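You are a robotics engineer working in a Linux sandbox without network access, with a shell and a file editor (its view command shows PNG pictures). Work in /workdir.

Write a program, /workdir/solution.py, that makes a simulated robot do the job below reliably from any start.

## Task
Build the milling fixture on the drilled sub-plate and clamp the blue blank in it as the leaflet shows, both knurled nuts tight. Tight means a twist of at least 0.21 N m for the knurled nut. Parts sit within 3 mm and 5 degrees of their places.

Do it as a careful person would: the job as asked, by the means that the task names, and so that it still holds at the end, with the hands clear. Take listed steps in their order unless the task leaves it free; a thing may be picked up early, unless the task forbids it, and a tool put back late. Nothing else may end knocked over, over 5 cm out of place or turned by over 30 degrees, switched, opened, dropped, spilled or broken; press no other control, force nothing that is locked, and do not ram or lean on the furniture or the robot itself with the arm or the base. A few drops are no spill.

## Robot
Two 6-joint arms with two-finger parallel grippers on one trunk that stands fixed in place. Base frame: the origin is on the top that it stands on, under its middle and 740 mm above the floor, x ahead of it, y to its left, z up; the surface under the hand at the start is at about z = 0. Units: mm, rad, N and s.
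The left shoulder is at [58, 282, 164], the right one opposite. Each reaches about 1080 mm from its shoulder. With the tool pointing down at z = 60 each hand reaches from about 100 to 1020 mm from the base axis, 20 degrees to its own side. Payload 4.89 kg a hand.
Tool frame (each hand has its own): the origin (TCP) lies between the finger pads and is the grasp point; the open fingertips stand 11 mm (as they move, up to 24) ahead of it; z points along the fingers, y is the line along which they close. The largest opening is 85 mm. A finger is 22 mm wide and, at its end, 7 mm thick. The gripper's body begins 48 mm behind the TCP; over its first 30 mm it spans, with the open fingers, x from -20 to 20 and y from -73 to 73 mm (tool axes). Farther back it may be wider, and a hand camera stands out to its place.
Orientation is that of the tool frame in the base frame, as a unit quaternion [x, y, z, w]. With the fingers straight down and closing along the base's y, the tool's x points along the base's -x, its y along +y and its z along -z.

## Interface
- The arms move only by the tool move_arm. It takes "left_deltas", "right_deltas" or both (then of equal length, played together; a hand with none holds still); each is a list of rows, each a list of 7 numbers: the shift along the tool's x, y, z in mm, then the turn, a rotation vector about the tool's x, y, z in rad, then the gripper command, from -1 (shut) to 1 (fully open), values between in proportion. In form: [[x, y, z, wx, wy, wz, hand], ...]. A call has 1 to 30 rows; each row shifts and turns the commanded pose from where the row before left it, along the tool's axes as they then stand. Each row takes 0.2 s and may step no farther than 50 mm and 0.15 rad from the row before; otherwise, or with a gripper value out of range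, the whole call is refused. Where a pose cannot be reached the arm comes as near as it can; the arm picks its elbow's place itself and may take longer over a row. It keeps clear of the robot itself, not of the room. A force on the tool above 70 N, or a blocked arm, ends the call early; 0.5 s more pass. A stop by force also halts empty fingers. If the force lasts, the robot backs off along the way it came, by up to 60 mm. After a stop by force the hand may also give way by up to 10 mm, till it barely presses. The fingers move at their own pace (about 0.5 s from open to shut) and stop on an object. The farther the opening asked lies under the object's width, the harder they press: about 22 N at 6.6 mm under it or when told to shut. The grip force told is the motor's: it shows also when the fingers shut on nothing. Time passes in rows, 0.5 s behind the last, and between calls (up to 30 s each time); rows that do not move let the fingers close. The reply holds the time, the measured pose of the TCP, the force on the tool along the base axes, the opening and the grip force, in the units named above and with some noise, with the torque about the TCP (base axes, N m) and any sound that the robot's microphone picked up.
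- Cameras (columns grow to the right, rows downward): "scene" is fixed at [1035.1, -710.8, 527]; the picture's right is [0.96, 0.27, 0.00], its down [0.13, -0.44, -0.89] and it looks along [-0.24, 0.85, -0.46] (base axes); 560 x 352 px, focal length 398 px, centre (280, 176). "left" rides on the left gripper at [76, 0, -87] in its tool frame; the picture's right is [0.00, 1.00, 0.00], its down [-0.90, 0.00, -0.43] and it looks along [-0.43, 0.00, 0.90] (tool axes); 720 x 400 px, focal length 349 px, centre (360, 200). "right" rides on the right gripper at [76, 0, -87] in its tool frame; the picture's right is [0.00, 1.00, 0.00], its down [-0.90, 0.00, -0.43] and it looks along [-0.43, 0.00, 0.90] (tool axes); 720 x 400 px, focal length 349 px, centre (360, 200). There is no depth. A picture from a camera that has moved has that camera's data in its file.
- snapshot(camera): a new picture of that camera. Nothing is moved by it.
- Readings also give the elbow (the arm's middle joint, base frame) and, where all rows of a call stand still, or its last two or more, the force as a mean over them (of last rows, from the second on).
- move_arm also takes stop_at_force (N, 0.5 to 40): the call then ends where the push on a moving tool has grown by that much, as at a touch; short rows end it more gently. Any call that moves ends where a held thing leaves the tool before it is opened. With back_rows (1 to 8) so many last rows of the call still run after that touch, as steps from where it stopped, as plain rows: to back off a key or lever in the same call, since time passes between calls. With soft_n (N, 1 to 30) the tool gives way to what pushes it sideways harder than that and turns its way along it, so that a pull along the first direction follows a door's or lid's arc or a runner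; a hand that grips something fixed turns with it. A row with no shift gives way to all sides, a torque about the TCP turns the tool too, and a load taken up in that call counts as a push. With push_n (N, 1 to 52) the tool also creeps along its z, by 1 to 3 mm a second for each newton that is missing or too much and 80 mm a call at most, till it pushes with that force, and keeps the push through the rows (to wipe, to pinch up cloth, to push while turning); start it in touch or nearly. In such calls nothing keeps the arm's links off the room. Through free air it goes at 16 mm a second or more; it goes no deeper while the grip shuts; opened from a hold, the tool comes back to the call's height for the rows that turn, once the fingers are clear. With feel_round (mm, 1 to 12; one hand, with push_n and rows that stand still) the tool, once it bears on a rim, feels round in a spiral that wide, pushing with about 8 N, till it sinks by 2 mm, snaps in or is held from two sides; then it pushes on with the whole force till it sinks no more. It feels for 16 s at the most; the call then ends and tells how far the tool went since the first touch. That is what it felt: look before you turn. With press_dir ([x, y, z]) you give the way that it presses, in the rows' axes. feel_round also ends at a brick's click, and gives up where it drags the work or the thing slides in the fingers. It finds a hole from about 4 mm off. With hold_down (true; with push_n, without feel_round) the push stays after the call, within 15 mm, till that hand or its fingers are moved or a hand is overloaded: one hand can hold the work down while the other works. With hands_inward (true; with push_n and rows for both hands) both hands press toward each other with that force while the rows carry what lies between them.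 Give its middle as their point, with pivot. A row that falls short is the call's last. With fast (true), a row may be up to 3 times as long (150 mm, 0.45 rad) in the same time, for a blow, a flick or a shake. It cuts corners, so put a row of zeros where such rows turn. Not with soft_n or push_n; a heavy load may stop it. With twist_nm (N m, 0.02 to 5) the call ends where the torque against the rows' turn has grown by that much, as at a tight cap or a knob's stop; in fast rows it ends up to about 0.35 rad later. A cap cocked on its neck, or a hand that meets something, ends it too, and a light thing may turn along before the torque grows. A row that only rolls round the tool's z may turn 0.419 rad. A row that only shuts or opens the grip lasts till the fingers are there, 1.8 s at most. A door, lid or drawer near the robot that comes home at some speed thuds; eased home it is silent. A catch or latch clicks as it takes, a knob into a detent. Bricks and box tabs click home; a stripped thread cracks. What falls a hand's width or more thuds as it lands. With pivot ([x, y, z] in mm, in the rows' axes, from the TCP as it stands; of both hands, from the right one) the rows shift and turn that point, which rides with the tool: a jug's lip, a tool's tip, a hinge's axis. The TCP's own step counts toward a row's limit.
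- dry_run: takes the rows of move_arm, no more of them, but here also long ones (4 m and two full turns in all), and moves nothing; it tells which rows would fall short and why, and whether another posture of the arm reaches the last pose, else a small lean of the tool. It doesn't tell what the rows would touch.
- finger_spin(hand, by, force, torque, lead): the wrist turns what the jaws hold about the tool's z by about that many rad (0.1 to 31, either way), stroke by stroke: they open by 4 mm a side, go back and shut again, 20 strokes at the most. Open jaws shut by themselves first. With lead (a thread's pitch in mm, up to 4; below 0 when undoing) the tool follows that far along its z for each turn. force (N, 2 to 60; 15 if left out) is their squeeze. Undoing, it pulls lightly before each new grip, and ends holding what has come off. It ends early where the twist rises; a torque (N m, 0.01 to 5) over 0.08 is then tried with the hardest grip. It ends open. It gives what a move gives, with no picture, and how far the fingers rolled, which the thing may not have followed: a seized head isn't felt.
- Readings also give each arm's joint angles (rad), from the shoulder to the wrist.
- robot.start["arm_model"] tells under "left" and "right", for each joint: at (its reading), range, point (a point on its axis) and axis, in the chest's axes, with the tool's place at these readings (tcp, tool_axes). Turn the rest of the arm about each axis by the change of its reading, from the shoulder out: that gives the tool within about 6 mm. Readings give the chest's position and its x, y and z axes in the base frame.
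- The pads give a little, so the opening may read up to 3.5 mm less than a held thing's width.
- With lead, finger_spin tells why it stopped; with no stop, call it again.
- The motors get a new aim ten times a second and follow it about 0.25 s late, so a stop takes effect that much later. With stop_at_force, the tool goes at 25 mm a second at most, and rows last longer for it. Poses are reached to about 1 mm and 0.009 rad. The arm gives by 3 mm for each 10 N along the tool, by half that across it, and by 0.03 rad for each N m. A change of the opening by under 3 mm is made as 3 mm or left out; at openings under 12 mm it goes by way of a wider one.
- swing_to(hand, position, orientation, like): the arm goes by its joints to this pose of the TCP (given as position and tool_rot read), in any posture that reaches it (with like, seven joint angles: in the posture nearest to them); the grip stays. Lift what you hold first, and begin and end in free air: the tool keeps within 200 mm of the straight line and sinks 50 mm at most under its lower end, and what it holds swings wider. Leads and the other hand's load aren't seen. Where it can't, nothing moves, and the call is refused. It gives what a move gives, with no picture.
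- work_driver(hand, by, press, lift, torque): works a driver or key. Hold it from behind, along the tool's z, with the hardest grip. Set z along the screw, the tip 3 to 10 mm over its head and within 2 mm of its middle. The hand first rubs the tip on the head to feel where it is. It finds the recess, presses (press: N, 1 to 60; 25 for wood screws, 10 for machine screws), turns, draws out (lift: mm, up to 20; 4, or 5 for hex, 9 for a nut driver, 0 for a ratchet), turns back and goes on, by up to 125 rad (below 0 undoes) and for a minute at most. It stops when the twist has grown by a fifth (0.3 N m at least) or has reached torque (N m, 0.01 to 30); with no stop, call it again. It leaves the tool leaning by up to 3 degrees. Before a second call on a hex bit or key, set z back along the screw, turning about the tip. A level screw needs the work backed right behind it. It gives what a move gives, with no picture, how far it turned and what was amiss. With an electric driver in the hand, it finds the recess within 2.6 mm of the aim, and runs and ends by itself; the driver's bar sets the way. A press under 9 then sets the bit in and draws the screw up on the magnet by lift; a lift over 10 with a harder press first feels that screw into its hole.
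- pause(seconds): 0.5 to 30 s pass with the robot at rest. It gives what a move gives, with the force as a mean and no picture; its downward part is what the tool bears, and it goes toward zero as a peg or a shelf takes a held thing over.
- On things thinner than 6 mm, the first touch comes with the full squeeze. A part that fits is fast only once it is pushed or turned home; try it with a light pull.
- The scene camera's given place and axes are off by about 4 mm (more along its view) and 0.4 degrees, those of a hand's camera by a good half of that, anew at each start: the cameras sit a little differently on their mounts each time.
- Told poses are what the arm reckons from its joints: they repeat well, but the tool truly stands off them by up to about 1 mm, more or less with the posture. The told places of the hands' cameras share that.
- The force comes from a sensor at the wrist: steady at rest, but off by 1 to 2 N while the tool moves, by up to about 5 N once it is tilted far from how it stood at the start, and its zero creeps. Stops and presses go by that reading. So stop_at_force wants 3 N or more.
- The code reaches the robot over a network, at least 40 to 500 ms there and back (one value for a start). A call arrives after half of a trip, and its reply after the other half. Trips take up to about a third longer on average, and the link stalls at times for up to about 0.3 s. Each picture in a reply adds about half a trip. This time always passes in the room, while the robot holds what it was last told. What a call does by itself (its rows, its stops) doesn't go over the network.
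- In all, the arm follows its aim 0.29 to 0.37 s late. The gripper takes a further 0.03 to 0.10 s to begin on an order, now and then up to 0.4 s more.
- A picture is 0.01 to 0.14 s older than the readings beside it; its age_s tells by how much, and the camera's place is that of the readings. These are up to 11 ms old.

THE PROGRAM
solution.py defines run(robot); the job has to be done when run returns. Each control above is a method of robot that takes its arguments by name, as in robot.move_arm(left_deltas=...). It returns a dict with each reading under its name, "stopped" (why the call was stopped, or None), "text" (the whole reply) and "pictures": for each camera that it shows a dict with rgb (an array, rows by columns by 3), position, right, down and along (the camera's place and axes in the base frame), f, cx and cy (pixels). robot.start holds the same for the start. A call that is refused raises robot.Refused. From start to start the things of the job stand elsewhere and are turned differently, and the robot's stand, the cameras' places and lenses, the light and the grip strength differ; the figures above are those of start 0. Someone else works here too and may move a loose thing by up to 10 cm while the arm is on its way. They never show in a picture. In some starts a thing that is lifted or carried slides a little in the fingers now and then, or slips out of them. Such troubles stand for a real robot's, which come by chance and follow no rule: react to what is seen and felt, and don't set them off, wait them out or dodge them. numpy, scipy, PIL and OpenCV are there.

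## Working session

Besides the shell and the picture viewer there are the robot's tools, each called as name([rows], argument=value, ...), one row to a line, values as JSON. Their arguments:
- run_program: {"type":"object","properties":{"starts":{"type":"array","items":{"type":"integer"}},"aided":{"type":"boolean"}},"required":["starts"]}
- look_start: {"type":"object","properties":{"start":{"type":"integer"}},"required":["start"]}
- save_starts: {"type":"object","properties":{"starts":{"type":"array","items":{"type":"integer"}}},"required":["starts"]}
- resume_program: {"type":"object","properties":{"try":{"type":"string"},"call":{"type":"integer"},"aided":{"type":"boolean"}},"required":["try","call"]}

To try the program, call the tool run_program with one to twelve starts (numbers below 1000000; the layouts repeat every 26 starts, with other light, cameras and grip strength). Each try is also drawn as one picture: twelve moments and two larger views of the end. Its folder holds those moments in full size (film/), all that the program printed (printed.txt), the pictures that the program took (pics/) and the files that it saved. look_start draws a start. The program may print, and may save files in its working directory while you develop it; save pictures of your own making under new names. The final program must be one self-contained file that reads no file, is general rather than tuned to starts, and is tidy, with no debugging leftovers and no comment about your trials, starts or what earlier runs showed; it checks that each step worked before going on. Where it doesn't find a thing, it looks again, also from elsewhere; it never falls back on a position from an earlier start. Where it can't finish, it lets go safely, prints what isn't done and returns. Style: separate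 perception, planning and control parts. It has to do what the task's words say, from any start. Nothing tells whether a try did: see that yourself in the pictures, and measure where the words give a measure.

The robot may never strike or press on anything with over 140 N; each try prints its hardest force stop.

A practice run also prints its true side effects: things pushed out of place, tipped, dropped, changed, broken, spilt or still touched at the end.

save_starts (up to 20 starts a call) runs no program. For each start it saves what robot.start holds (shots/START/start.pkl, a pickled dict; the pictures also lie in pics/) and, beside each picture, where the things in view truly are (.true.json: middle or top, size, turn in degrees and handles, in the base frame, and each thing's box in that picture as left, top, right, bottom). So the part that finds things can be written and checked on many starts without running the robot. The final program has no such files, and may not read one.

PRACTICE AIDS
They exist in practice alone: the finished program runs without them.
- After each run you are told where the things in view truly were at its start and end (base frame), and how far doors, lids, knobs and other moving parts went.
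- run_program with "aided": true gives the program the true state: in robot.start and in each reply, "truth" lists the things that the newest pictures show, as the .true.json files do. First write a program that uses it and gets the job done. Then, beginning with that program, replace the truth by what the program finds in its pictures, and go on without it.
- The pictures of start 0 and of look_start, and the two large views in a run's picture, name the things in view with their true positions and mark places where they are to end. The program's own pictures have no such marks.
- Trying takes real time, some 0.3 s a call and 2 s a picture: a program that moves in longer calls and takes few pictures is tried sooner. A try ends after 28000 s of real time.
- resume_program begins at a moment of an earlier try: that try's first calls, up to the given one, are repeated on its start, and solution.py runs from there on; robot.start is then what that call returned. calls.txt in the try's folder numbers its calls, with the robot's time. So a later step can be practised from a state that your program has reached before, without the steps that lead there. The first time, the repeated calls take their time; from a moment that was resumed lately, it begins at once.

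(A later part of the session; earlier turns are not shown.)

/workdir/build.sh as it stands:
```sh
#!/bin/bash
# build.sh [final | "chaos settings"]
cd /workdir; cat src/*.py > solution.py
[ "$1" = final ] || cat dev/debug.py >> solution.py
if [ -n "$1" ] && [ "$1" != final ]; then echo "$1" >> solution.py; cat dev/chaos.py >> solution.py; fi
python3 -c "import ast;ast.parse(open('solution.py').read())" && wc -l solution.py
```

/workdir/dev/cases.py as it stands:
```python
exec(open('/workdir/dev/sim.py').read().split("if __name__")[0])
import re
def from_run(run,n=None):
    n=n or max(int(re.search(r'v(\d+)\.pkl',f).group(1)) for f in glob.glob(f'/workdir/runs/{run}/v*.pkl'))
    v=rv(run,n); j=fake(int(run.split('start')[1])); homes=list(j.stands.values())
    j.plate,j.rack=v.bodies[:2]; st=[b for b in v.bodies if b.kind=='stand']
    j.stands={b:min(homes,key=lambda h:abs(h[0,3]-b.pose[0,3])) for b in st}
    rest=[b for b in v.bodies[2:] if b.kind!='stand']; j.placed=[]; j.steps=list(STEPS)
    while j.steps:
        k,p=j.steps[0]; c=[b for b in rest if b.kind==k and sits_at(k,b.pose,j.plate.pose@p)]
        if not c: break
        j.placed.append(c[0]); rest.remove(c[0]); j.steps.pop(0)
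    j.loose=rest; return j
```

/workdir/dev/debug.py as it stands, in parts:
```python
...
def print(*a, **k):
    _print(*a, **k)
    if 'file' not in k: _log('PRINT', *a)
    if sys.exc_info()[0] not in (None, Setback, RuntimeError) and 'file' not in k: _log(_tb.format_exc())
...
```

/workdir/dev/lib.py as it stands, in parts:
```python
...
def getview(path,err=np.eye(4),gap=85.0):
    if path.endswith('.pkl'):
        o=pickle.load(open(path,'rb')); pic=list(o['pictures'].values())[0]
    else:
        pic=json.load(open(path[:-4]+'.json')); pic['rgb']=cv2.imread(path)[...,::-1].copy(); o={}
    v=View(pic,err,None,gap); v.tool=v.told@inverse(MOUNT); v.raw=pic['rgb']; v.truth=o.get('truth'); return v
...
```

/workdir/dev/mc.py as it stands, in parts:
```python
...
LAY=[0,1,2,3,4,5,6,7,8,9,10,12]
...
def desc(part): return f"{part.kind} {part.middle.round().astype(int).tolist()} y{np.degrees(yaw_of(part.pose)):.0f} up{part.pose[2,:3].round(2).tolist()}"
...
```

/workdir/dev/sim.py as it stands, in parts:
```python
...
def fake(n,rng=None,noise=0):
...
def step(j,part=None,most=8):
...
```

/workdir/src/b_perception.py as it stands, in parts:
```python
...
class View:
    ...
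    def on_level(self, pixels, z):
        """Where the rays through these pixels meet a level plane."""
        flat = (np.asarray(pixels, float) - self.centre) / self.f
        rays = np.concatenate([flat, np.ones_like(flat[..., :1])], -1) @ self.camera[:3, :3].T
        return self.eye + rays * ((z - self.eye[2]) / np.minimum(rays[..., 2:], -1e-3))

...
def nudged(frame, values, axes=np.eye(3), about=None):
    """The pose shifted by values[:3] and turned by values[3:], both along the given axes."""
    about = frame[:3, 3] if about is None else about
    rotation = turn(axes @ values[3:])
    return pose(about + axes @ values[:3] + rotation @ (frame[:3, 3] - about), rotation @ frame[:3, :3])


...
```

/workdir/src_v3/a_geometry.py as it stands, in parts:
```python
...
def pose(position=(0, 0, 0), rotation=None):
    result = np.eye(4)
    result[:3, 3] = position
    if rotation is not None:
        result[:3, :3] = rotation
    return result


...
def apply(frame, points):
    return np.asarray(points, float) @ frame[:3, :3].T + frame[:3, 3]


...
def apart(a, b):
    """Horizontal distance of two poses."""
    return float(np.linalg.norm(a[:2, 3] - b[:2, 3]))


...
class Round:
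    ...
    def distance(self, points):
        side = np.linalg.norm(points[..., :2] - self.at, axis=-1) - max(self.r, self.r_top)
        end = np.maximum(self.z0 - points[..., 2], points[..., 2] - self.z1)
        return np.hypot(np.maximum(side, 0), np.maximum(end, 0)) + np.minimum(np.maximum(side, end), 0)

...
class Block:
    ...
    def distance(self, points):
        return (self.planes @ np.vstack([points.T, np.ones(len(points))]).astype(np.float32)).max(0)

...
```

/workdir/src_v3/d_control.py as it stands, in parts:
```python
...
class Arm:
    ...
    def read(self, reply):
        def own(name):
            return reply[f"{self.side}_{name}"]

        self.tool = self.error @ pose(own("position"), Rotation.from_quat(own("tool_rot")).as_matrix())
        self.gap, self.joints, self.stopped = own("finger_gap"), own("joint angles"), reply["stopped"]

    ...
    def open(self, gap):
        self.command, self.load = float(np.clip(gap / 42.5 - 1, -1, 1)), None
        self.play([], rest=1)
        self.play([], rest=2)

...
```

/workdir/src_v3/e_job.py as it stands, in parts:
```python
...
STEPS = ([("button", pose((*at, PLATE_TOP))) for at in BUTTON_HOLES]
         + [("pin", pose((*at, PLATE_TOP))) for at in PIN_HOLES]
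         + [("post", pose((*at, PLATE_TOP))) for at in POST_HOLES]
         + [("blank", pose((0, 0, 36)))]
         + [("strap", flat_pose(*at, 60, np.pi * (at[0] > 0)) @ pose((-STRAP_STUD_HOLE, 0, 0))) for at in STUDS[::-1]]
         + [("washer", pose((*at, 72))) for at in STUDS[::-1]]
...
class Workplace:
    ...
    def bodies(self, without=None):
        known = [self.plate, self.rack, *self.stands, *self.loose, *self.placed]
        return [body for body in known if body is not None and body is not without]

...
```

```bash
cd /workdir && cat src/c_planning.py
```

```text
# ======================================================================================
# Planning
# ======================================================================================

ROLL_LIMIT = 2.85
NEEDED = np.array([5.0, 8.0, 0.7])       # least spare reach, arm clearance and hand clearance
WANTED = np.array([35.0, 30.0, 6.0])     # more than this brings no further benefit
STANDOFF = 55.0                          # the hand looks at a part from this far back
PAD = 11.0                               # half the width of a finger
TIP_ROOM = 1.5                           # the fingertips stay this far above what a part rests on
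MOST_FALL = 4.5                          # a part may be let go this far above its seat
MOST_LEAN = deg(58)
FARTHEST = 1000.0                        # no part is moved farther ahead than this, toward the table's edge


def tool_pose(position, yaw, lean=0.0):
    """The tool pointing down, turned by yaw and leaning about its closing axis, camera side low."""
    return pose(position, turn((0, 0, yaw)) @ turn((0, -lean, 0)) @ TOOL_DOWN)


def clearance(points, radii, obstacles, horizon=30.0):
    """For each row of spheres, the room to the table and to those obstacles that are within the horizon."""
    middles = points.mean(1)
    spans = points - middles[:, None]
    extents = (np.sqrt(np.einsum("...i,...i", spans, spans)) + radii).max(1)
    clear = (points[..., 2] - radii).min(1)
    for body in obstacles:
        near = body.distance(middles, extents, -np.inf) < horizon
        if near.any():
            clear[near] = np.minimum(clear[near], body.distance(points[near], radii, horizon).min(1))
    return clear


class Reach:
    """Closed-form model of one arm with its elbow up, for reach and clearance."""

    def __init__(self, start, side):
        model = start["arm_model"][side]
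        base, shoulder, _, elbow, wrist, knuckle, roll = np.array(model["point"]) + start["chest position"]
        axes = unit(np.array(model["axis"]))
        self.base, self.outward = base, np.sign(base[1])
        self.upper, self.fore = (np.linalg.norm(np.cross(link, axes[1])) for link in (elbow - shoulder, wrist - elbow))
        self.upper_offset, self.fore_offset, self.hand_offset = (
            abs((point - base) @ axes[1]) for point in (shoulder, elbow, knuckle))
        self.rest = tool_pose(base + (490, 30 * self.outward, 286), 0.0)
        self.neck = abs((roll - knuckle) @ axes[5])
        self.hand = abs((np.add(model["tcp"], start["chest position"]) - knuckle) @ axes[6])

    def solve(self, tools):
        """Spare reach, the wrist's roll and spheres round the links, for each tool pose."""
        along = tools[:, :3, 2]
        head = tools[:, :3, 3] - self.hand * along - self.base
        span = np.maximum(np.hypot(head[:, 0], head[:, 1]), self.hand_offset)
        heading = np.arctan2(head[:, 1], head[:, 0]) + self.outward * np.arcsin(self.hand_offset / span)
        ahead = np.stack([np.cos(heading), np.sin(heading), 0 * heading], 1)
        inward = self.outward * np.cross(ahead, UP)
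        neck = self.outward * unit(np.cross(inward, along))
        wrist = head - self.neck * neck - self.hand_offset * inward
        length = np.linalg.norm(wrist, axis=1)
        cosine = (self.upper ** 2 + length ** 2 - self.fore ** 2) / (2 * self.upper * length)
        rise = np.arctan2(wrist[:, 2], (wrist * ahead).sum(1)) + np.arccos(np.clip(cosine, -1, 1))
        elbow = self.upper * (np.cos(rise)[:, None] * ahead + np.sin(rise)[:, None] * UP)
        roll = np.arctan2(-(tools[:, :3, 1] * neck).sum(1), -(tools[:, :3, 0] * neck).sum(1))
        spare = np.min([self.upper + self.fore - length, length - 230, 300 * (ROLL_LIMIT - abs(roll))], axis=0)
        links = [(share * elbow + self.upper_offset * inward, 50 if share < 0.75 else 77)
                 for share in (0.25, 0.33, 0.41, 0.49, 0.57, 0.65, 0.73, 0.8, 0.87, 0.94, 1.0)]
        links += [((self.upper_offset + 20) * inward, 60)] + [(elbow + offset * inward, 66) for offset in (20, 55, 90)]
        links += [(elbow + share * (wrist - elbow) + self.fore_offset * inward, 62 - 14 * share)
                  for share in np.linspace(0, 1, 11)]
        links += [(wrist + offset * inward, 50) for offset in (-15, 50, 90, 130)]
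        links += [(head - share * self.neck * neck, 48) for share in (0, 0.5, 1, 1.2)]
        centres = np.stack([centre for centre, _ in links], 1) + self.base
        return spare, roll, heading, centres, np.array([radius for _, radius in links], float)

    def margins(self, tools, gap, obstacles, load=None):
        """Spare reach, arm clearance and hand clearance (n x 3); load is a Body in the tool frame."""
        tools = np.asarray(tools)
        spare, _, _, centres, radii = self.solve(tools)
        live = spare > -30
        fingers = finger_spheres(gap)
        if load is not None:
            fingers = np.vstack([fingers, np.pad(apply(load.pose, load.shape.skin), ((0, 0), (0, 1)))])
        result = np.stack([spare, 0 * spare - 1, 0 * spare - 1], 1)
        if live.any():
            result[live, 1] = clearance(centres[live], radii, obstacles)
            result[live, 2] = np.min([clearance(on_all(tools[live], spheres[:, :3]), spheres[:, 3], obstacles)
                                      for spheres in (PALM_SPHERES, fingers)], axis=0)
        return result

    def effort(self, tools, gap, obstacles, lift=0.0):
        """How awkward it is to work at each pose, coming and going; infinite where it cannot be done."""
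        result = np.full(len(tools), np.inf)
        live = np.flatnonzero(np.all(self.margins(tools, gap, obstacles) >= NEEDED, axis=1))
        if len(live):
            tools = tools[live]
            ways = np.repeat(tools[:, None], 8, axis=1)
            shares = np.array([0.12, 0.35, 0.65, 1.0])
            ways[:, :4, :3, 3] -= STANDOFF * shares[:, None] * tools[:, None, :3, 2]
            ways[:, 4:, 2, 3] += np.maximum(6.0, lift * shares)
            least = self.margins(ways.reshape(-1, 4, 4), gap, obstacles).reshape(-1, 8, 3).min(1)
            cramped = 3 - np.sqrt(np.clip((least - NEEDED) / (WANTED - NEEDED), 0, 1)).sum(1)
            lean, camera_low = np.arccos(np.clip(-tools[:, 2, 2], -1, 1)), np.maximum(-tools[:, 2, 0] - 0.1, 0)
            strain = 0.9 * lean + 0.2 * (lean > 0.05) + 1.5 * camera_low + 0.1 * abs(self.solve(tools)[1])
            result[live] = np.where(np.all(least >= NEEDED, axis=1), cramped + strain, np.inf)
        return result

    def coordinates(self, tool):
        """Position, lean vector and unwrapped yaw: straight lines in these keep the roll in range."""
        _, roll, heading, _, _ = self.solve(tool[None])
        lean = align(-UP, tool[:3, 2])
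        yaw, guess = yaw_of(lean.T @ tool[:3, :3] @ TOOL_DOWN), heading[0] + roll[0]
        return np.array([*tool[:3, 3], *turn_vector(lean)[:2], guess + wrap(yaw - guess)])

    def line(self, start, goal, step=10.0, turn_step=0.05):
        """Evenly spaced poses after start, up to goal."""
        a, b = self.coordinates(start), self.coordinates(goal)
        count = int(max(np.linalg.norm(b[:3] - a[:3]) / step, np.linalg.norm(b[3:] - a[3:]) / turn_step)) + 1
        return [pose(c[:3], turn((c[3], c[4], 0)) @ turn((0, 0, c[5])) @ TOOL_DOWN)
                for c in np.linspace(a, b, count + 1)[1:]]

    def route(self, start, goal, gap, obstacles, load=None, wanted=(2.0, 8.0, 9.0)):
        """Waypoints of a short, clear way to the goal, or None."""
        needed = np.minimum(wanted, self.margins([start, goal], gap, obstacles, load).min(0) - 0.5)

        def clear(a, b):
            poses = self.line(a, b)
            return all(np.all(self.margins(some, gap, obstacles, load) >= needed) for some in (poses[::5], poses))

        def exits(end):
            inward = unit((self.base - end[:3, 3]) * (1, 1, 0))
            spots = [shifted(end, height * UP + share * height * inward) for share in (0, 0.5, 1.2)
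                     for height in (12, 25, 40, 60, 85, 120, 170, 230, 300) if end[2, 3] + height < 560]
            return [end] + [spot for spot in spots if clear(end, spot)]

        def length(stops):
            steps = np.diff([stop[:3, 3] for stop in stops], axis=0)
            return np.linalg.norm(steps, axis=1).sum()

        if clear(start, goal):
            return [goal]
        for first, last in sorted(itertools.product(exits(start), exits(goal)),
                                  key=lambda pair: length([start, *pair, goal])):
            if clear(first, last):
                return [stop for stop in (first, last) if stop is not start and stop is not goal] + [goal]
        return None

    def any_route(self, start, goal, *hand):
        """A roomy way if there is one, else one that turns the hand at its rest, else a narrow one; or None."""
        rest = self.rest[:3, 3]
        for wanted in ((2.0, 8.0, 9.0), (0.0, 3.0, 3.0)):
            for stops in ([], [pose(rest, start[:3, :3]), pose(rest, goal[:3, :3])]):
                legs = [self.route(a, b, *hand, wanted) for a, b in itertools.pairwise([start, *stops, goal])]
                if all(legs):
                    return sum(legs, [])
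        return None


# Where each part can be pinched: the middle of a pair of its faces (y is the closing line), their
# distance, and how long a stretch of them the pads should cover.
ENDWISE = np.array([[0.0, 0, 1], [1, 0, 0], [0, 1, 0]])
CHEEKS = {
    "button": [(pose((0, 0, 6)), 16, 12), (pose((0, 0, 0), ENDWISE), 24, 7)],
    "pin": [(pose((0, 0, 5)), 16, 10), (pose((0, 0, 8), ENDWISE), 40, 7), (pose((0, 0, 18)), 10, 12)],
    "post": [(pose((0, 0, 24)), 20, 24), (pose((0, 0, 15.5), ENDWISE), 55, 7)],
    "blank": [(pose((0, 0, 14)), 54, 20), (pose((0, 0, 12), ENDWISE), 24, 20)],
    "strap": [(pose((-6, 0, 6)), 26, 12), (pose((-6, 0, 6), ENDWISE), 12, 12)],
    "washer": [(pose((0, 0, 4)), 23, 8)],
    "nut": [(pose((0, 0, 11.5)), 30, 13)],
}
ON_ITS_SIDE = turn((0, -np.pi / 2, 0))


def opening(width):
    return width + (8.0 if width < 21 else 11.0)


def rest_level(kind, frame):
    """The height of what a part rests on; an upright peg rests on its shoulder."""
    return frame[2, 3] if frame[2, 2] > 0.995 else apply(frame, SHAPES[kind].corners)[:, 2].min()


def tip_height(tools, widths):
    """The height of the fingertips' lowest corner."""
    return tools[..., 2, 3] + fingertip(widths) * tools[..., 2, 2] - PAD * abs(tools[..., 2, 0])


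def pad_places(kind, cheeks, width, length, angle):
    """Tool poses that pinch a part from one direction, as (pose, weakness, whether it is the plain one).

    Besides the plain grip there are a higher one, two to the sides, and those that let the
    fingertips clear the table both before and after the part is turned over by a quarter.
    """
    aim, spots = cheeks @ tool_pose((0, 0, 0), 0, angle), grid(14, 0.5, (1, 0, 0), (0, 0, 1))

    def under_pad(points, margin=0.0):
        return (abs(spots[:, None, 0] - points[:, 0]) < PAD + margin) & (spots[:, None, 2] + margin > points[:, 2])

    patch = [(x, 0, z * length) for x in (-3, 0, 3) for z in np.linspace(-0.48, 0.48, 25)]
    skin = apply(inverse(aim), SHAPES[kind].skin)
    cover = length * under_pad(apply(inverse(aim) @ cheeks, patch)).mean(1)
    cover[under_pad(skin[abs(skin[:, 1]) > width / 2 + 0.6], 1.0).any(1)] = 0.0
    tools = np.repeat(aim[None], len(spots), axis=0)
    tools[:, :3, 3] = apply(aim, spots - fingertip(width) * UP)
    rests = [pose(rotation=turn((0, quarter * np.pi / 2, 0)) @ cheeks[:3, :3].T) for quarter in range(4)]
    rooms = [tip_height(rest @ tools, width) - rest_level(kind, rest) - TIP_ROOM
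             for rest in rests if (rest @ aim)[2, 2] < -np.cos(MOST_LEAN)]
    found = {}
    for room, *others in itertools.permutations(rooms):
        variants = [(room >= 0, 0), (room >= 3.5, 0), (room >= 0, -6), (room >= 0, 6)]
        variants += [((room >= 0) & (other >= -fall), 0) for other in others for fall in (0, MOST_FALL - 0.5)]
        for rank, (allowed, side) in enumerate(variants):
            merit = np.where(allowed, cover, -99) - 0.05 * (spots[:, 0] - side) ** 2 - 0.03 * abs(spots[:, 2] - 7)
            best = merit.argmax()
            if allowed[best] and cover[best] > 4.0:
                weakness = 3 * max(0.0, 1 - cover[best] / min(length, 12)) + 0.5 * (rank > 0)
                found.setdefault(best, (tools[best], weakness, rank == 0))
    return found.values()


@dataclass
class Grips:
    """Ways to hold one kind of part: tool poses in the part's frame, with their properties."""
    tools: np.ndarray
    widths: np.ndarray
    weakness: np.ndarray
    plain: np.ndarray


@cache
def grips(kind):
    """All grips on a part; a round one is only approached from the side of its x axis."""
    found = []
    for (rank, (cheeks, width, length)), flip in itertools.product(enumerate(CHEEKS[kind]), (0, np.pi)):
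        for angle in deg(np.arange(-180, 180, 7.5)):
            for tool, weakness, plain in pad_places(kind, cheeks, width, length, angle):
                tool = tool @ flat_pose(0, 0, 0, flip)
                palm = SHAPES[kind].distance(apply(tool, PALM_SPHERES[:, :3])) - PALM_SPHERES[:, 3]
                if palm.min() > 1 and (kind in BLOCKS or tool[0, 2] < 1e-6):
                    found.append((tool, width, weakness, plain and rank == 0))
    return Grips(*map(np.array, zip(*found)))


def alike(kind, frame):
    """The poses that are as good as this one because of the part's symmetry."""
    count = 2 if kind == "blank" else 24 if kind != "strap" and is_upright(frame) else 1
    return np.array([frame @ flat_pose(0, 0, 0, 2 * np.pi * i / count) for i in range(count)])


def clearing_height(kind, frame, obstacles):
    """How far a part is raised straight up to come well clear of where it rests."""
    heights = np.arange(14.0, 90.0, 2.0)
    return heights[np.argmax(support_gap(SHAPES[kind], [raised(frame, h) for h in heights], obstacles) > 11)]


def distrust(tools, shunned):
    """A cost for being like the hand poses that have already failed."""
    return sum(3 * (np.linalg.norm(tools[..., :3, 3] - tool[:3, 3], axis=-1) < 45)
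               * np.exp(8 * ((tools[..., :3, :3] * tool[:3, :3]).sum((-1, -2)) - 3)) for tool in shunned)


@dataclass
class Option:
    """An arm among obstacles, where some leaflet stands may first have to be slid to other poses."""
    arm: object
    obstacles: list
    slides: dict

    def costs(self, kind, frame, wanted, shunned):
        """For each wanted grip: the cost of picking and of placing here, and the part's pose for it."""
        table, frames = grips(kind), alike(kind, frame)
        tools = frames[:, None] @ table.tools
        fall = np.maximum(rest_level(kind, frame) + TIP_ROOM - 0.4 - tip_height(tools, table.widths), 0)
        tools[..., 2, 3] += fall
        live = wanted & (tools[..., 2, 2] < -np.cos(MOST_LEAN)) & (abs(tools[..., 2, 1]) < 0.72) & (fall < MOST_FALL)
        cost, lift = np.full(live.shape, np.inf), clearing_height(kind, frame, self.obstacles)
        for width in set(table.widths[live.any(0)]):
            some = live & (table.widths == width)
            cost[some] = self.arm.reach.effort(tools[some], opening(width), self.obstacles, lift)
        cost += distrust(tools, shunned)
        best = cost.argmin(0), np.arange(len(wanted))
        return np.where(fall[best] > 0, np.inf, cost[best]), cost[best] + 0.3 * fall[best], frames[best[0]]


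@dataclass
class Move:
    """One move of a part from start to goal, with the hand's pose in the part's frame."""
    option: Option
    grip: np.ndarray
    width: float
    start: np.ndarray
    goal: np.ndarray
    cost: float
    manner: str = "carry"


def grips_at_goal(kind):
    """Which grips serve at a part's final place: a nut is turned about the tool's axis."""
    tools = grips(kind).tools
    return (kind != "nut") | ((tools[:, 2, 2] < -0.999) & (abs(tools[:, 0, 3]) < 0.1))


def plan_move(options, kind, source, goal, stops=(), plain=True, shunned=()):
    """The first of the cheapest chain of moves from source to goal, by way of stops; or None."""
    table = grips(kind)
    wanted = table.plain | (not plain)

    def costs(frame, wanted):
        return [np.array(column) for column in
                zip(*(option.costs(kind, frame, some, shunned) for option, some in zip(options, wanted)))]

    first, _, starts = costs(source, [wanted] * len(options))
    if np.isinf(first).all():
        return None
    wanted = [wanted] * len(options) if stops else np.isfinite(first)
    places = [costs(goal, wanted & grips_at_goal(kind))] + [costs(stop, wanted) for stop in stops]
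    picks, puts, ends = map(np.array, zip(*places))
    toll = 4.0 + table.weakness + [[2.0 * len(option.slides)] for option in options]
    to_go = np.array([0.0] + [np.inf] * len(stops))
    for _ in range(4):
        onward = puts + toll + to_go[:, None, None]
        to_go = np.minimum(to_go, (picks + onward.min(0)).min((1, 2)))
    total = first + onward
    place, option, grip = np.unravel_index(total.argmin(), total.shape)
    if np.isinf(total.min()):
        return None
    return Move(options[option], table.tools[grip], table.widths[grip], starts[option, grip], ends[place, option, grip],
                total.min())


def free_spots(kind, near, obstacles, count=11):
    """Some points on the table, well spread, where a part has room; the nearest first."""
    points = np.array([(x, y, 0.0) for x in range(665, 950, 20) for y in range(-340, 470, 20)])
    room = np.min([body.distance(points + 10 * UP, horizon=120.0) for body in obstacles], axis=0)
    points, spots = points[room > SHAPES[kind].radius + 22], []
    for point in points[np.argsort(np.linalg.norm(points[:, :2] - near[:2], axis=1))]:
        if len(spots) < count and all(np.linalg.norm(point - spot) > 95 for spot in spots):
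            spots.append(point)
    return spots


def table_stops(kind, spots, attitude):
    """Poses in which a part can be set down at these spots in an attitude, if it can rest like that."""
    up = attitude[2, 2]
    if kind in PEGS and (up > 0.5 or up < -0.5 and kind != "button") or kind == "washer" and abs(up) < 0.5:
        return []
    rest = pose(rotation=attitude)
    rest = shifted(rest, -apply(rest, SHAPES[kind].middle) * (1, 1, 0) - rest_level(kind, rest) * UP)
    yaws = np.arange(0, 180 if kind == "blank" else 360, 36) if kind in BLOCKS or abs(up) < 0.5 else [0]
    return [flat_pose(*spot, deg(yaw)) @ rest for spot in spots for yaw in yaws]


def slides_freely(shape, start, end, obstacles, margin):
    """Whether a part can be slid over the table from one pose to the other."""
    shift, angle = end[:3, 3] - start[:3, 3], wrap(yaw_of(end) - yaw_of(start))
    frames = np.array([nudged(start, share * np.array([*shift, 0, 0, angle])) for share in np.linspace(0, 1, 12)])
    points = on_all(frames, shape.skin)
    for body in obstacles:
        clear = body.distance(points).min(1)
        if clear.min() < min(margin, clear[0] - 0.5):
            return False
    return True


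PRESSES = {"blank": (0.0, 70.0), "strap": (-10.0, 40.0)}      # where along the part, and the fingers' gap


def presses(kind, frame):
    """Tool poses, in a flat part's frame, that set both open fingertips on its top face."""
    along, gap = PRESSES[kind]
    top = (*apply(frame, (along, 0, 0))[:2], apply(frame, SHAPES[kind].corners)[:, 2].max())
    return np.array([inverse(frame) @ tool_pose(top, yaw_of(frame) + deg(side + skew), lean)
                     @ pose((-PAD * np.sign(lean), 0, -fingertip(gap)))
                     for lean in deg([0, 12, 22, 30, 36, 44, -22, -36, -44, -52])
                     for side in (-90, 90) for skew in np.array([-1, -0.5, 0, 0.5, 1]) * SHAPES[kind].high[1]])


def plan_drag(option, kind, source, goal):
    """How to slide a flat part under two fingertips to a spot from which it can go to its goal, or None."""
    reach, shape, table, gap = option.arm.reach, SHAPES[kind], grips(kind), PRESSES[kind][1]
    held = presses(kind, source)
    pressing = reach.effort(source @ held, gap, option.obstacles) + abs(held[:, 1, 1])
    placing = option.costs(kind, goal, table.plain, ())[1]
    if np.isinf(pressing).all() or np.isinf(placing).all():
        return None
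    moves = sorted((np.linalg.norm(shift) / 120 + 3 * abs(angle), (*shift, 0, 0, angle))
                   for shift in grid(220, 20) for angle in deg([0, 15, -15, 30, -30, 45, -45])
                   if shift[0] <= max(0.0, FARTHEST - source[0, 3]) and shift.any())
    spots = np.array([nudged(source, np.array(move)) for _, move in moves])
    spare = np.max([reach.solve(spots @ turned @ grip)[0] for turned in alike(kind, np.eye(4))
                    for grip in table.tools[np.isfinite(placing)]], axis=0)
    roomy = (pair for pair in itertools.compress(zip(moves, spots), spare > 25)
             if support_gap(shape, [raised(pair[1], 30.0), pair[1]], option.obstacles)[0] > 20
             and slides_freely(shape, source, pair[1], option.obstacles, 9.0))
    best = None
    for (cost, _), spot in itertools.islice(roomy, 150):
        cost += (option.costs(kind, spot, np.isfinite(placing), ())[0] + placing).min()
        if cost < (best.cost if best else np.inf):
            effort = pressing + reach.effort(spot @ held, gap, option.obstacles)
            if np.isfinite(effort.min()):
                best = Move(option, held[effort.argmin()], gap, source, spot, cost, "drag")
    return best


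def drag_path(start, goal):
    """Poses of a dragged part; it follows a turn only while it also slides, so long turns go in circles."""
    shift, angle = goal[:3, 3] - start[:3, 3], wrap(yaw_of(goal) - yaw_of(start))
    circles = int(np.ceil(max(0.0, 400 * abs(angle) - np.linalg.norm(shift)) / 30))
    count = int(np.linalg.norm(shift) / 4) + 10 * circles + 1
    path = []
    for share in np.linspace(0, 1, count + 1)[1:]:
        phase = 2 * np.pi * circles * share
        wobble = 5.0 * (np.sin(phase) * np.cross(UP, unit(shift)) + (1 - np.cos(phase)) * unit(shift))
        path.append(nudged(start, np.array([*(share * shift + wobble), 0, 0, share * angle])))
    return path


SHOVE_GAP = 2.0


def shove_shifts(part, obstacles):
    """Level shifts that nothing is in the way of; first those that end in the open or tip the part flat."""
    points, start = apply(part.pose, part.shape.skin), raised(part.pose, 1.5)
    axis = part.pose[:3, 2 if abs(part.pose[2, 2]) < 0.7 else 0]
    ways = [turn((0, 0, angle)) @ unit(axis * (1, 1, 0)) for angle in np.arange(16) * np.pi / 8]

    def awkwardness(shift):
        room = min(body.distance((points + shift) * (1, 1, 0) + 10 * UP).min() for body in obstacles)
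        tips = np.ptp(points[:, 2]) > 1.55 * np.ptp(points @ unit(shift))
        return np.linalg.norm(shift) + 0.5 * max(0.0, part.middle[0] + shift[0] - 850) - 3 * min(room, 30.0) - 80 * tips

    return sorted((shift for length in (30, 60, 90) for shift in length * np.array(ways)
                   if part.middle[0] + shift[0] < max(FARTHEST, part.middle[0])
                   and slides_freely(part.shape, start, shifted(start, shift), obstacles, 0.5)), key=awkwardness)


def plan_shove(option, part, shift, manner, shunned):
    """How to push a part near its top with the side of the shut fingers, or drag it under them; or None."""
    reach, way, fingers = option.arm.reach, unit(shift), finger_spheres(SHOVE_GAP)
    offsets = np.outer((0, -7, 7), np.cross(UP, way)) if manner == "push" else np.outer((0, 5, 9, 13), way)
    choices = [(offset, deg(yaw), deg(lean)) for offset in offsets for yaw in range(0, 360, 30)
               for lean in range(-45, 31, 15) if lean == 0 or np.linalg.norm(offset) < 10]
    tools = np.array([tool_pose(part.middle + offset, np.arctan2(way[1], way[0]) + yaw, lean)
                      @ pose((-PAD * np.sign(lean), 0, -fingertip(SHOVE_GAP))) for offset, yaw, lean in choices])
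    back, room, touched = UP, 0.0, []
    if manner == "push":
        section = part.middle + grid(part.shape.radius, 1.0, way, UP)
        level = max(section[part.distance(section) < 0, 2].max() - 6.0, rest_level(part.kind, part.pose) + 2.5)
        tools[:, 2, 3] += level - part.middle[2]
        back, room, touched = -way, 4.0, [part]
    close = np.arange(len(tools))
    while len(close):
        close = close[part.distance(on_all(tools[close], fingers[:, :3]), fingers[:, 3]).min(1) < room]
        tools[close, :3, 3] += back
    cost = reach.effort(tools, SHOVE_GAP, option.obstacles + touched) + distrust(tools, shunned)
    cost += [0.25 * np.linalg.norm(offset) for offset, _, _ in choices]
    for best in np.argsort(cost)[:np.isfinite(cost).sum()]:
        along = [shifted(tools[best], share * shift) for share in np.linspace(0.1, 1, 10)]
        if np.all(reach.margins(along, SHOVE_GAP, option.obstacles) >= NEEDED):
            return Move(option, inverse(part.pose) @ tools[best], SHOVE_GAP, part.pose, shifted(part.pose, shift),
                        cost[best], manner)
    return None


STAND_GAP = 50.0


def plan_slide(reach, stand, goal, obstacles):
    """The hand's pose on the top edge of a leaflet stand, in its frame, for sliding it to its goal; or None."""
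    down = unit(STAND_FOOT - STAND_TOP)
    held = np.array([pose(STAND_TOP, np.stack([side, np.cross(down, side), down], 1))
                     for side in (np.array([0.0, 1, 0]), np.array([0.0, -1, 0]))])
    effort = sum(reach.effort(end @ held, STAND_GAP, obstacles + [Body("stand", end)]) for end in (stand.pose, goal))
    if np.isinf(effort.min()) or not slides_freely(stand.shape, stand.pose, goal, obstacles, 10.0):
        return None
    return held[effort.argmin()]


def plan_view(reach, mount, start, point, distance, obstacles, earlier=(), yaws=deg(np.arange(-150, 151, 30))):
    """A handy tool pose that shows a point clear of the fingers, unlike the earlier views; or None."""
    ahead = apply(mount, unit(np.array([0, -0.14, 1])) * distance)
    choices = np.array([(yaw, lean) for yaw in yaws for lean in deg([-18, -9, 0, 10, 20, 30])])
    tools = np.array([tool_pose(point, yaw, lean) @ pose(-ahead) for yaw, lean in choices])
    clear = np.all(reach.margins(tools, 85.0, obstacles) > (15, 15, 25), axis=1)
    cost = 0.3 * abs(choices[:, 0] - reach.coordinates(start)[5]) + 0.2 * abs(choices[:, 0]) + 2 * choices[:, 1]
    eyes = (tools @ mount)[:, :3, 3]
    if earlier:
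        likeness = np.max([unit(eyes - point) @ unit(view.eye - point) for view in earlier], axis=0)
        cost -= 7 * np.minimum(np.arccos(np.minimum(likeness, 1)), 0.7)
        for body in obstacles:
            back = inverse(body.pose)
            if body.distance(point[None])[0] > 2:
                cost += 4 * body.shape.hides(apply(back, point), apply(back, eyes), 0.0)
    return tools[clear][cost[clear].argmin()] if clear.any() else None
```

```bash
cd /workdir && export OMP_NUM_THREADS=1 && cat > dev/mv.py <<'E'
# Monte-Carlo of moved parts: mv.py seed0 count kinds
exec(open('/workdir/dev/mc.py').read().split("if __name__")[0])
def moved(seed,kinds):
    rng=np.random.default_rng(seed); j=fake(LAY[seed%12]); ks=[i for i,(k,_) in enumerate(STEPS) if k in kinds]; k=ks[rng.integers(len(ks))]
    for i in range(k+1):
        kind,place=j.steps[0]; goal=j.plate.pose@place; part=min((b for b in j.loose if b.kind==kind),key=lambda b:apart(b.pose,goal))
        if i<k: part.pose=goal; j.loose.remove(part); j.placed.append(part); j.steps.pop(0)
    while True:
        a=rng.uniform(0,2*np.pi); f=nudged(part.pose,np.array([*(rng.uniform(60,100)*np.array([np.cos(a),np.sin(a)])),0,0,0,rng.uniform(-.6,.6)]))
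        P=apply(f,part.shape.skin)
        if P[:,0].max()<1066 and all(b.distance(P).min()>6 for b in j.bodies(part)): part.pose=f; return j,part
for seed in range(int(sys.argv[1]),int(sys.argv[1])+int(sys.argv[2])):
    j,part=moved(seed,sys.argv[3:]); print(seed,desc(part),'::',step(j,part).split(': ')[1],flush=True)
E
cat > /tmp/a.py <<'E'
exec(open('/workdir/dev/lib.py').read())
v=getview(f'/workdir/runs/033_start13/pics/379_left.png'); print(v.on_level([[100,209],[600,211]],0))
E
python3 /tmp/a.py
(timeout 500 python3 dev/mv.py 0 40 blank > /tmp/m1.txt 2>&1 &  timeout 500 python3 dev/mv.py 100 80 strap washer nut > /tmp/m2.txt 2>&1; wait)
cat /tmp/m1.txt | sed 's/ c[0-9.]* / /g; s/, /,/g; s/ up\[[^]]*\]//; s/\[835,110,36\]t0/G/; s/ [0-9]s//g' | cut -c1-170; wc -l /tmp/m2.txt; grep -E "NONE|LOOP|NOROUTE|PUSH|DRAG|Error" /tmp/m2.txt | cut -c1-200
```

```text
[[1077.91 -291.11    0.  ]
 [1079.55  344.96    0.  ]]
0 blank [1031,59,12] y91 :: DRAG 0 l w70 36>36 [951,139,0]t0 S2 | l w54 -30>-30 G
1 blank [1009,89,12] y105 :: DRAG 0 l w70 -36>-36 [969,109,0]t0 S2 | l w54 -30>-30 G
2 blank [974,48,12] y65 :: DRAG 30 l w70 22>22 [954,108,0]t0 S1 | l w54 -38>-38 G
3 blank [937,98,12] y95 :: DRAG 0 l w70 12>12 [957,118,0]t0 S1 | l w54 -30>-30 G
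4 blank [1025,71,12] y85 :: DRAG 14 l w70 30>30 [965,111,0]t0 S2 | l w54 -30>-30 G
5 blank [994,42,12] y107 :: DRAG 0 l w70 30>30 [974,62,0]t0 S2 | l w54 -38>-38 G
6 blank [999,-47,12] y108 :: DRAG l -45 [-23,-19] -> blank [976,-67,12] y108 up[0.0,0.0,1.0] | DRAG -29 r w70 44>44 [936,-287,0]t0 S1 | r w54 -30>-30 G
7 blank [971,144,12] y123 :: l w54 -23>-23 G S1
8 blank [939,71,12] y86 :: DRAG 15 l w70 22>22 [959,91,0]t0 S2 | l w54 -30>-30 G
9 blank [953,220,12] y107 :: l w54 -23>-23 G S1
10 blank [932,-70,12] y87 :: r w54 -30>-30 G
11 blank [959,-12,12] y86 :: DRAG 0 r w70 22>22 [939,-132,0]t0 | r w54 -30>-30 G
12 blank [992,205,12] y54 :: l w54 -30>-30 G S2
13 blank [1004,82,12] y85 :: DRAG 15 l w70 30>30 [964,102,0]t0 S2 | l w54 -30>-30 G
14 blank [1026,29,12] y87 :: DRAG 14 l w70 36>36 [966,89,0]t0 S1 | l w54 -38>-38 G
15 blank [970,2,12] y68 :: DRAG 29 l w70 36>36 [970,122,0]t0 S1 | l w54 -38>-38 G
16 blank [973,-34,12] y106 :: l w54 -45>-45 [665,440,0]t0 S2 | l w54 0>0 G
17 blank [1000,74,12] y110 :: l w54 -38>-38 G S1
18 blank [976,-51,12] y95 :: PUSH r -45 [-14,27] -> blank [962,-25,12] y95 up[0.0,0.0,1.0] | PUSH r -30 [-3,30] -> blank [960,5,12] y95 up[0.0,0.0,1.0] | DRAG 0 l w70 22>
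19 blank [976,-7,12] y84 :: DRAG 14 l w70 30>30 [956,53,0]t0 S1 | l w54 -38>-38 G
20 blank [986,115,12] y54 :: DRAG 0 l w70 -22>-22 [986,235,0]t0 S2 | l w54 -30>-30 G
21 blank [981,98,12] y121 :: l w54 -30>-30 G S2
22 blank [989,-57,12] y65 :: r w54 -38>-38 G
23 blank [966,-31,12] y85 :: DRAG 0 r w70 22>22 [946,-71,0]t0 | r w54 -38>-38 G
24 blank [956,174,12] y80 :: DRAG 14 l w70 12>12 [956,154,0]t0 S2 | l w54 -23>-23 G
25 blank [1005,207,12] y83 :: DRAG 29 l w70 30>30 [965,247,0]t0 S1 | l w54 -30>-30 G
26 blank [998,27,12] y92 :: DRAG 14 l w70 30>30 [978,107,0]t0 S1 | l w54 -38>-38 G
27 blank [980,20,12] y53 :: DRAG -15 l w70 -36>-36 [1000,200,0]t0 S1 | l w54 -23>-23 G
28 blank [1008,-47,12] y111 :: DRAG -30 r w70 36>36 [948,-67,0]t0 | r w54 -37>-38 G
29 blank [970,30,12] y113 :: l w54 -37>-38 G S1
30 blank [992,90,12] y100 :: DRAG 15 l w70 36>36 [972,190,0]t0 S1 | l w54 -30>-30 G
31 blank [1011,37,12] y109 :: DRAG 0 l w70 36>36 [971,57,0]t0 S2 | l w54 -38>-38 G
32 blank [962,116,12] y112 :: l w54 -23>-23 G S2
33 blank [1014,77,12] y89 :: DRAG 15 l w70 36>36 [974,97,0]t0 S2 | l w54 -38>-38 G
34 blank [972,-50,12] y117 :: l w54 -38>-38 G S2
35 blank [976,-14,12] y128 :: l w54 -38>-38 G S2
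36 blank [980,174,12] y74 :: DRAG 29 l w70 22>22 [980,154,0]t0 S2 | l w54 -30>-30 G
37 blank [952,86,12] y99 :: l w54 -30>-30 G S2
38 blank [949,123,12] y104 :: l w54 -23>-23 G S1
39 blank [957,11,12] y90 :: DRAG 15 l w70 22>22 [977,91,0]t0 S2 | l w54 -38>-38 G
80 /tmp/m2.txt
```

```bash
cd /workdir && ./build.sh && tail -5 solution.py
```

```text
2242 solution.py
_run = run
def run(robot):
    try: _run(_Robot(robot))
    except Exception: _log(_tb.format_exc()); print(_tb.format_exc()[-600:])
    _log('END cpu', round(_time.process_time()))
```

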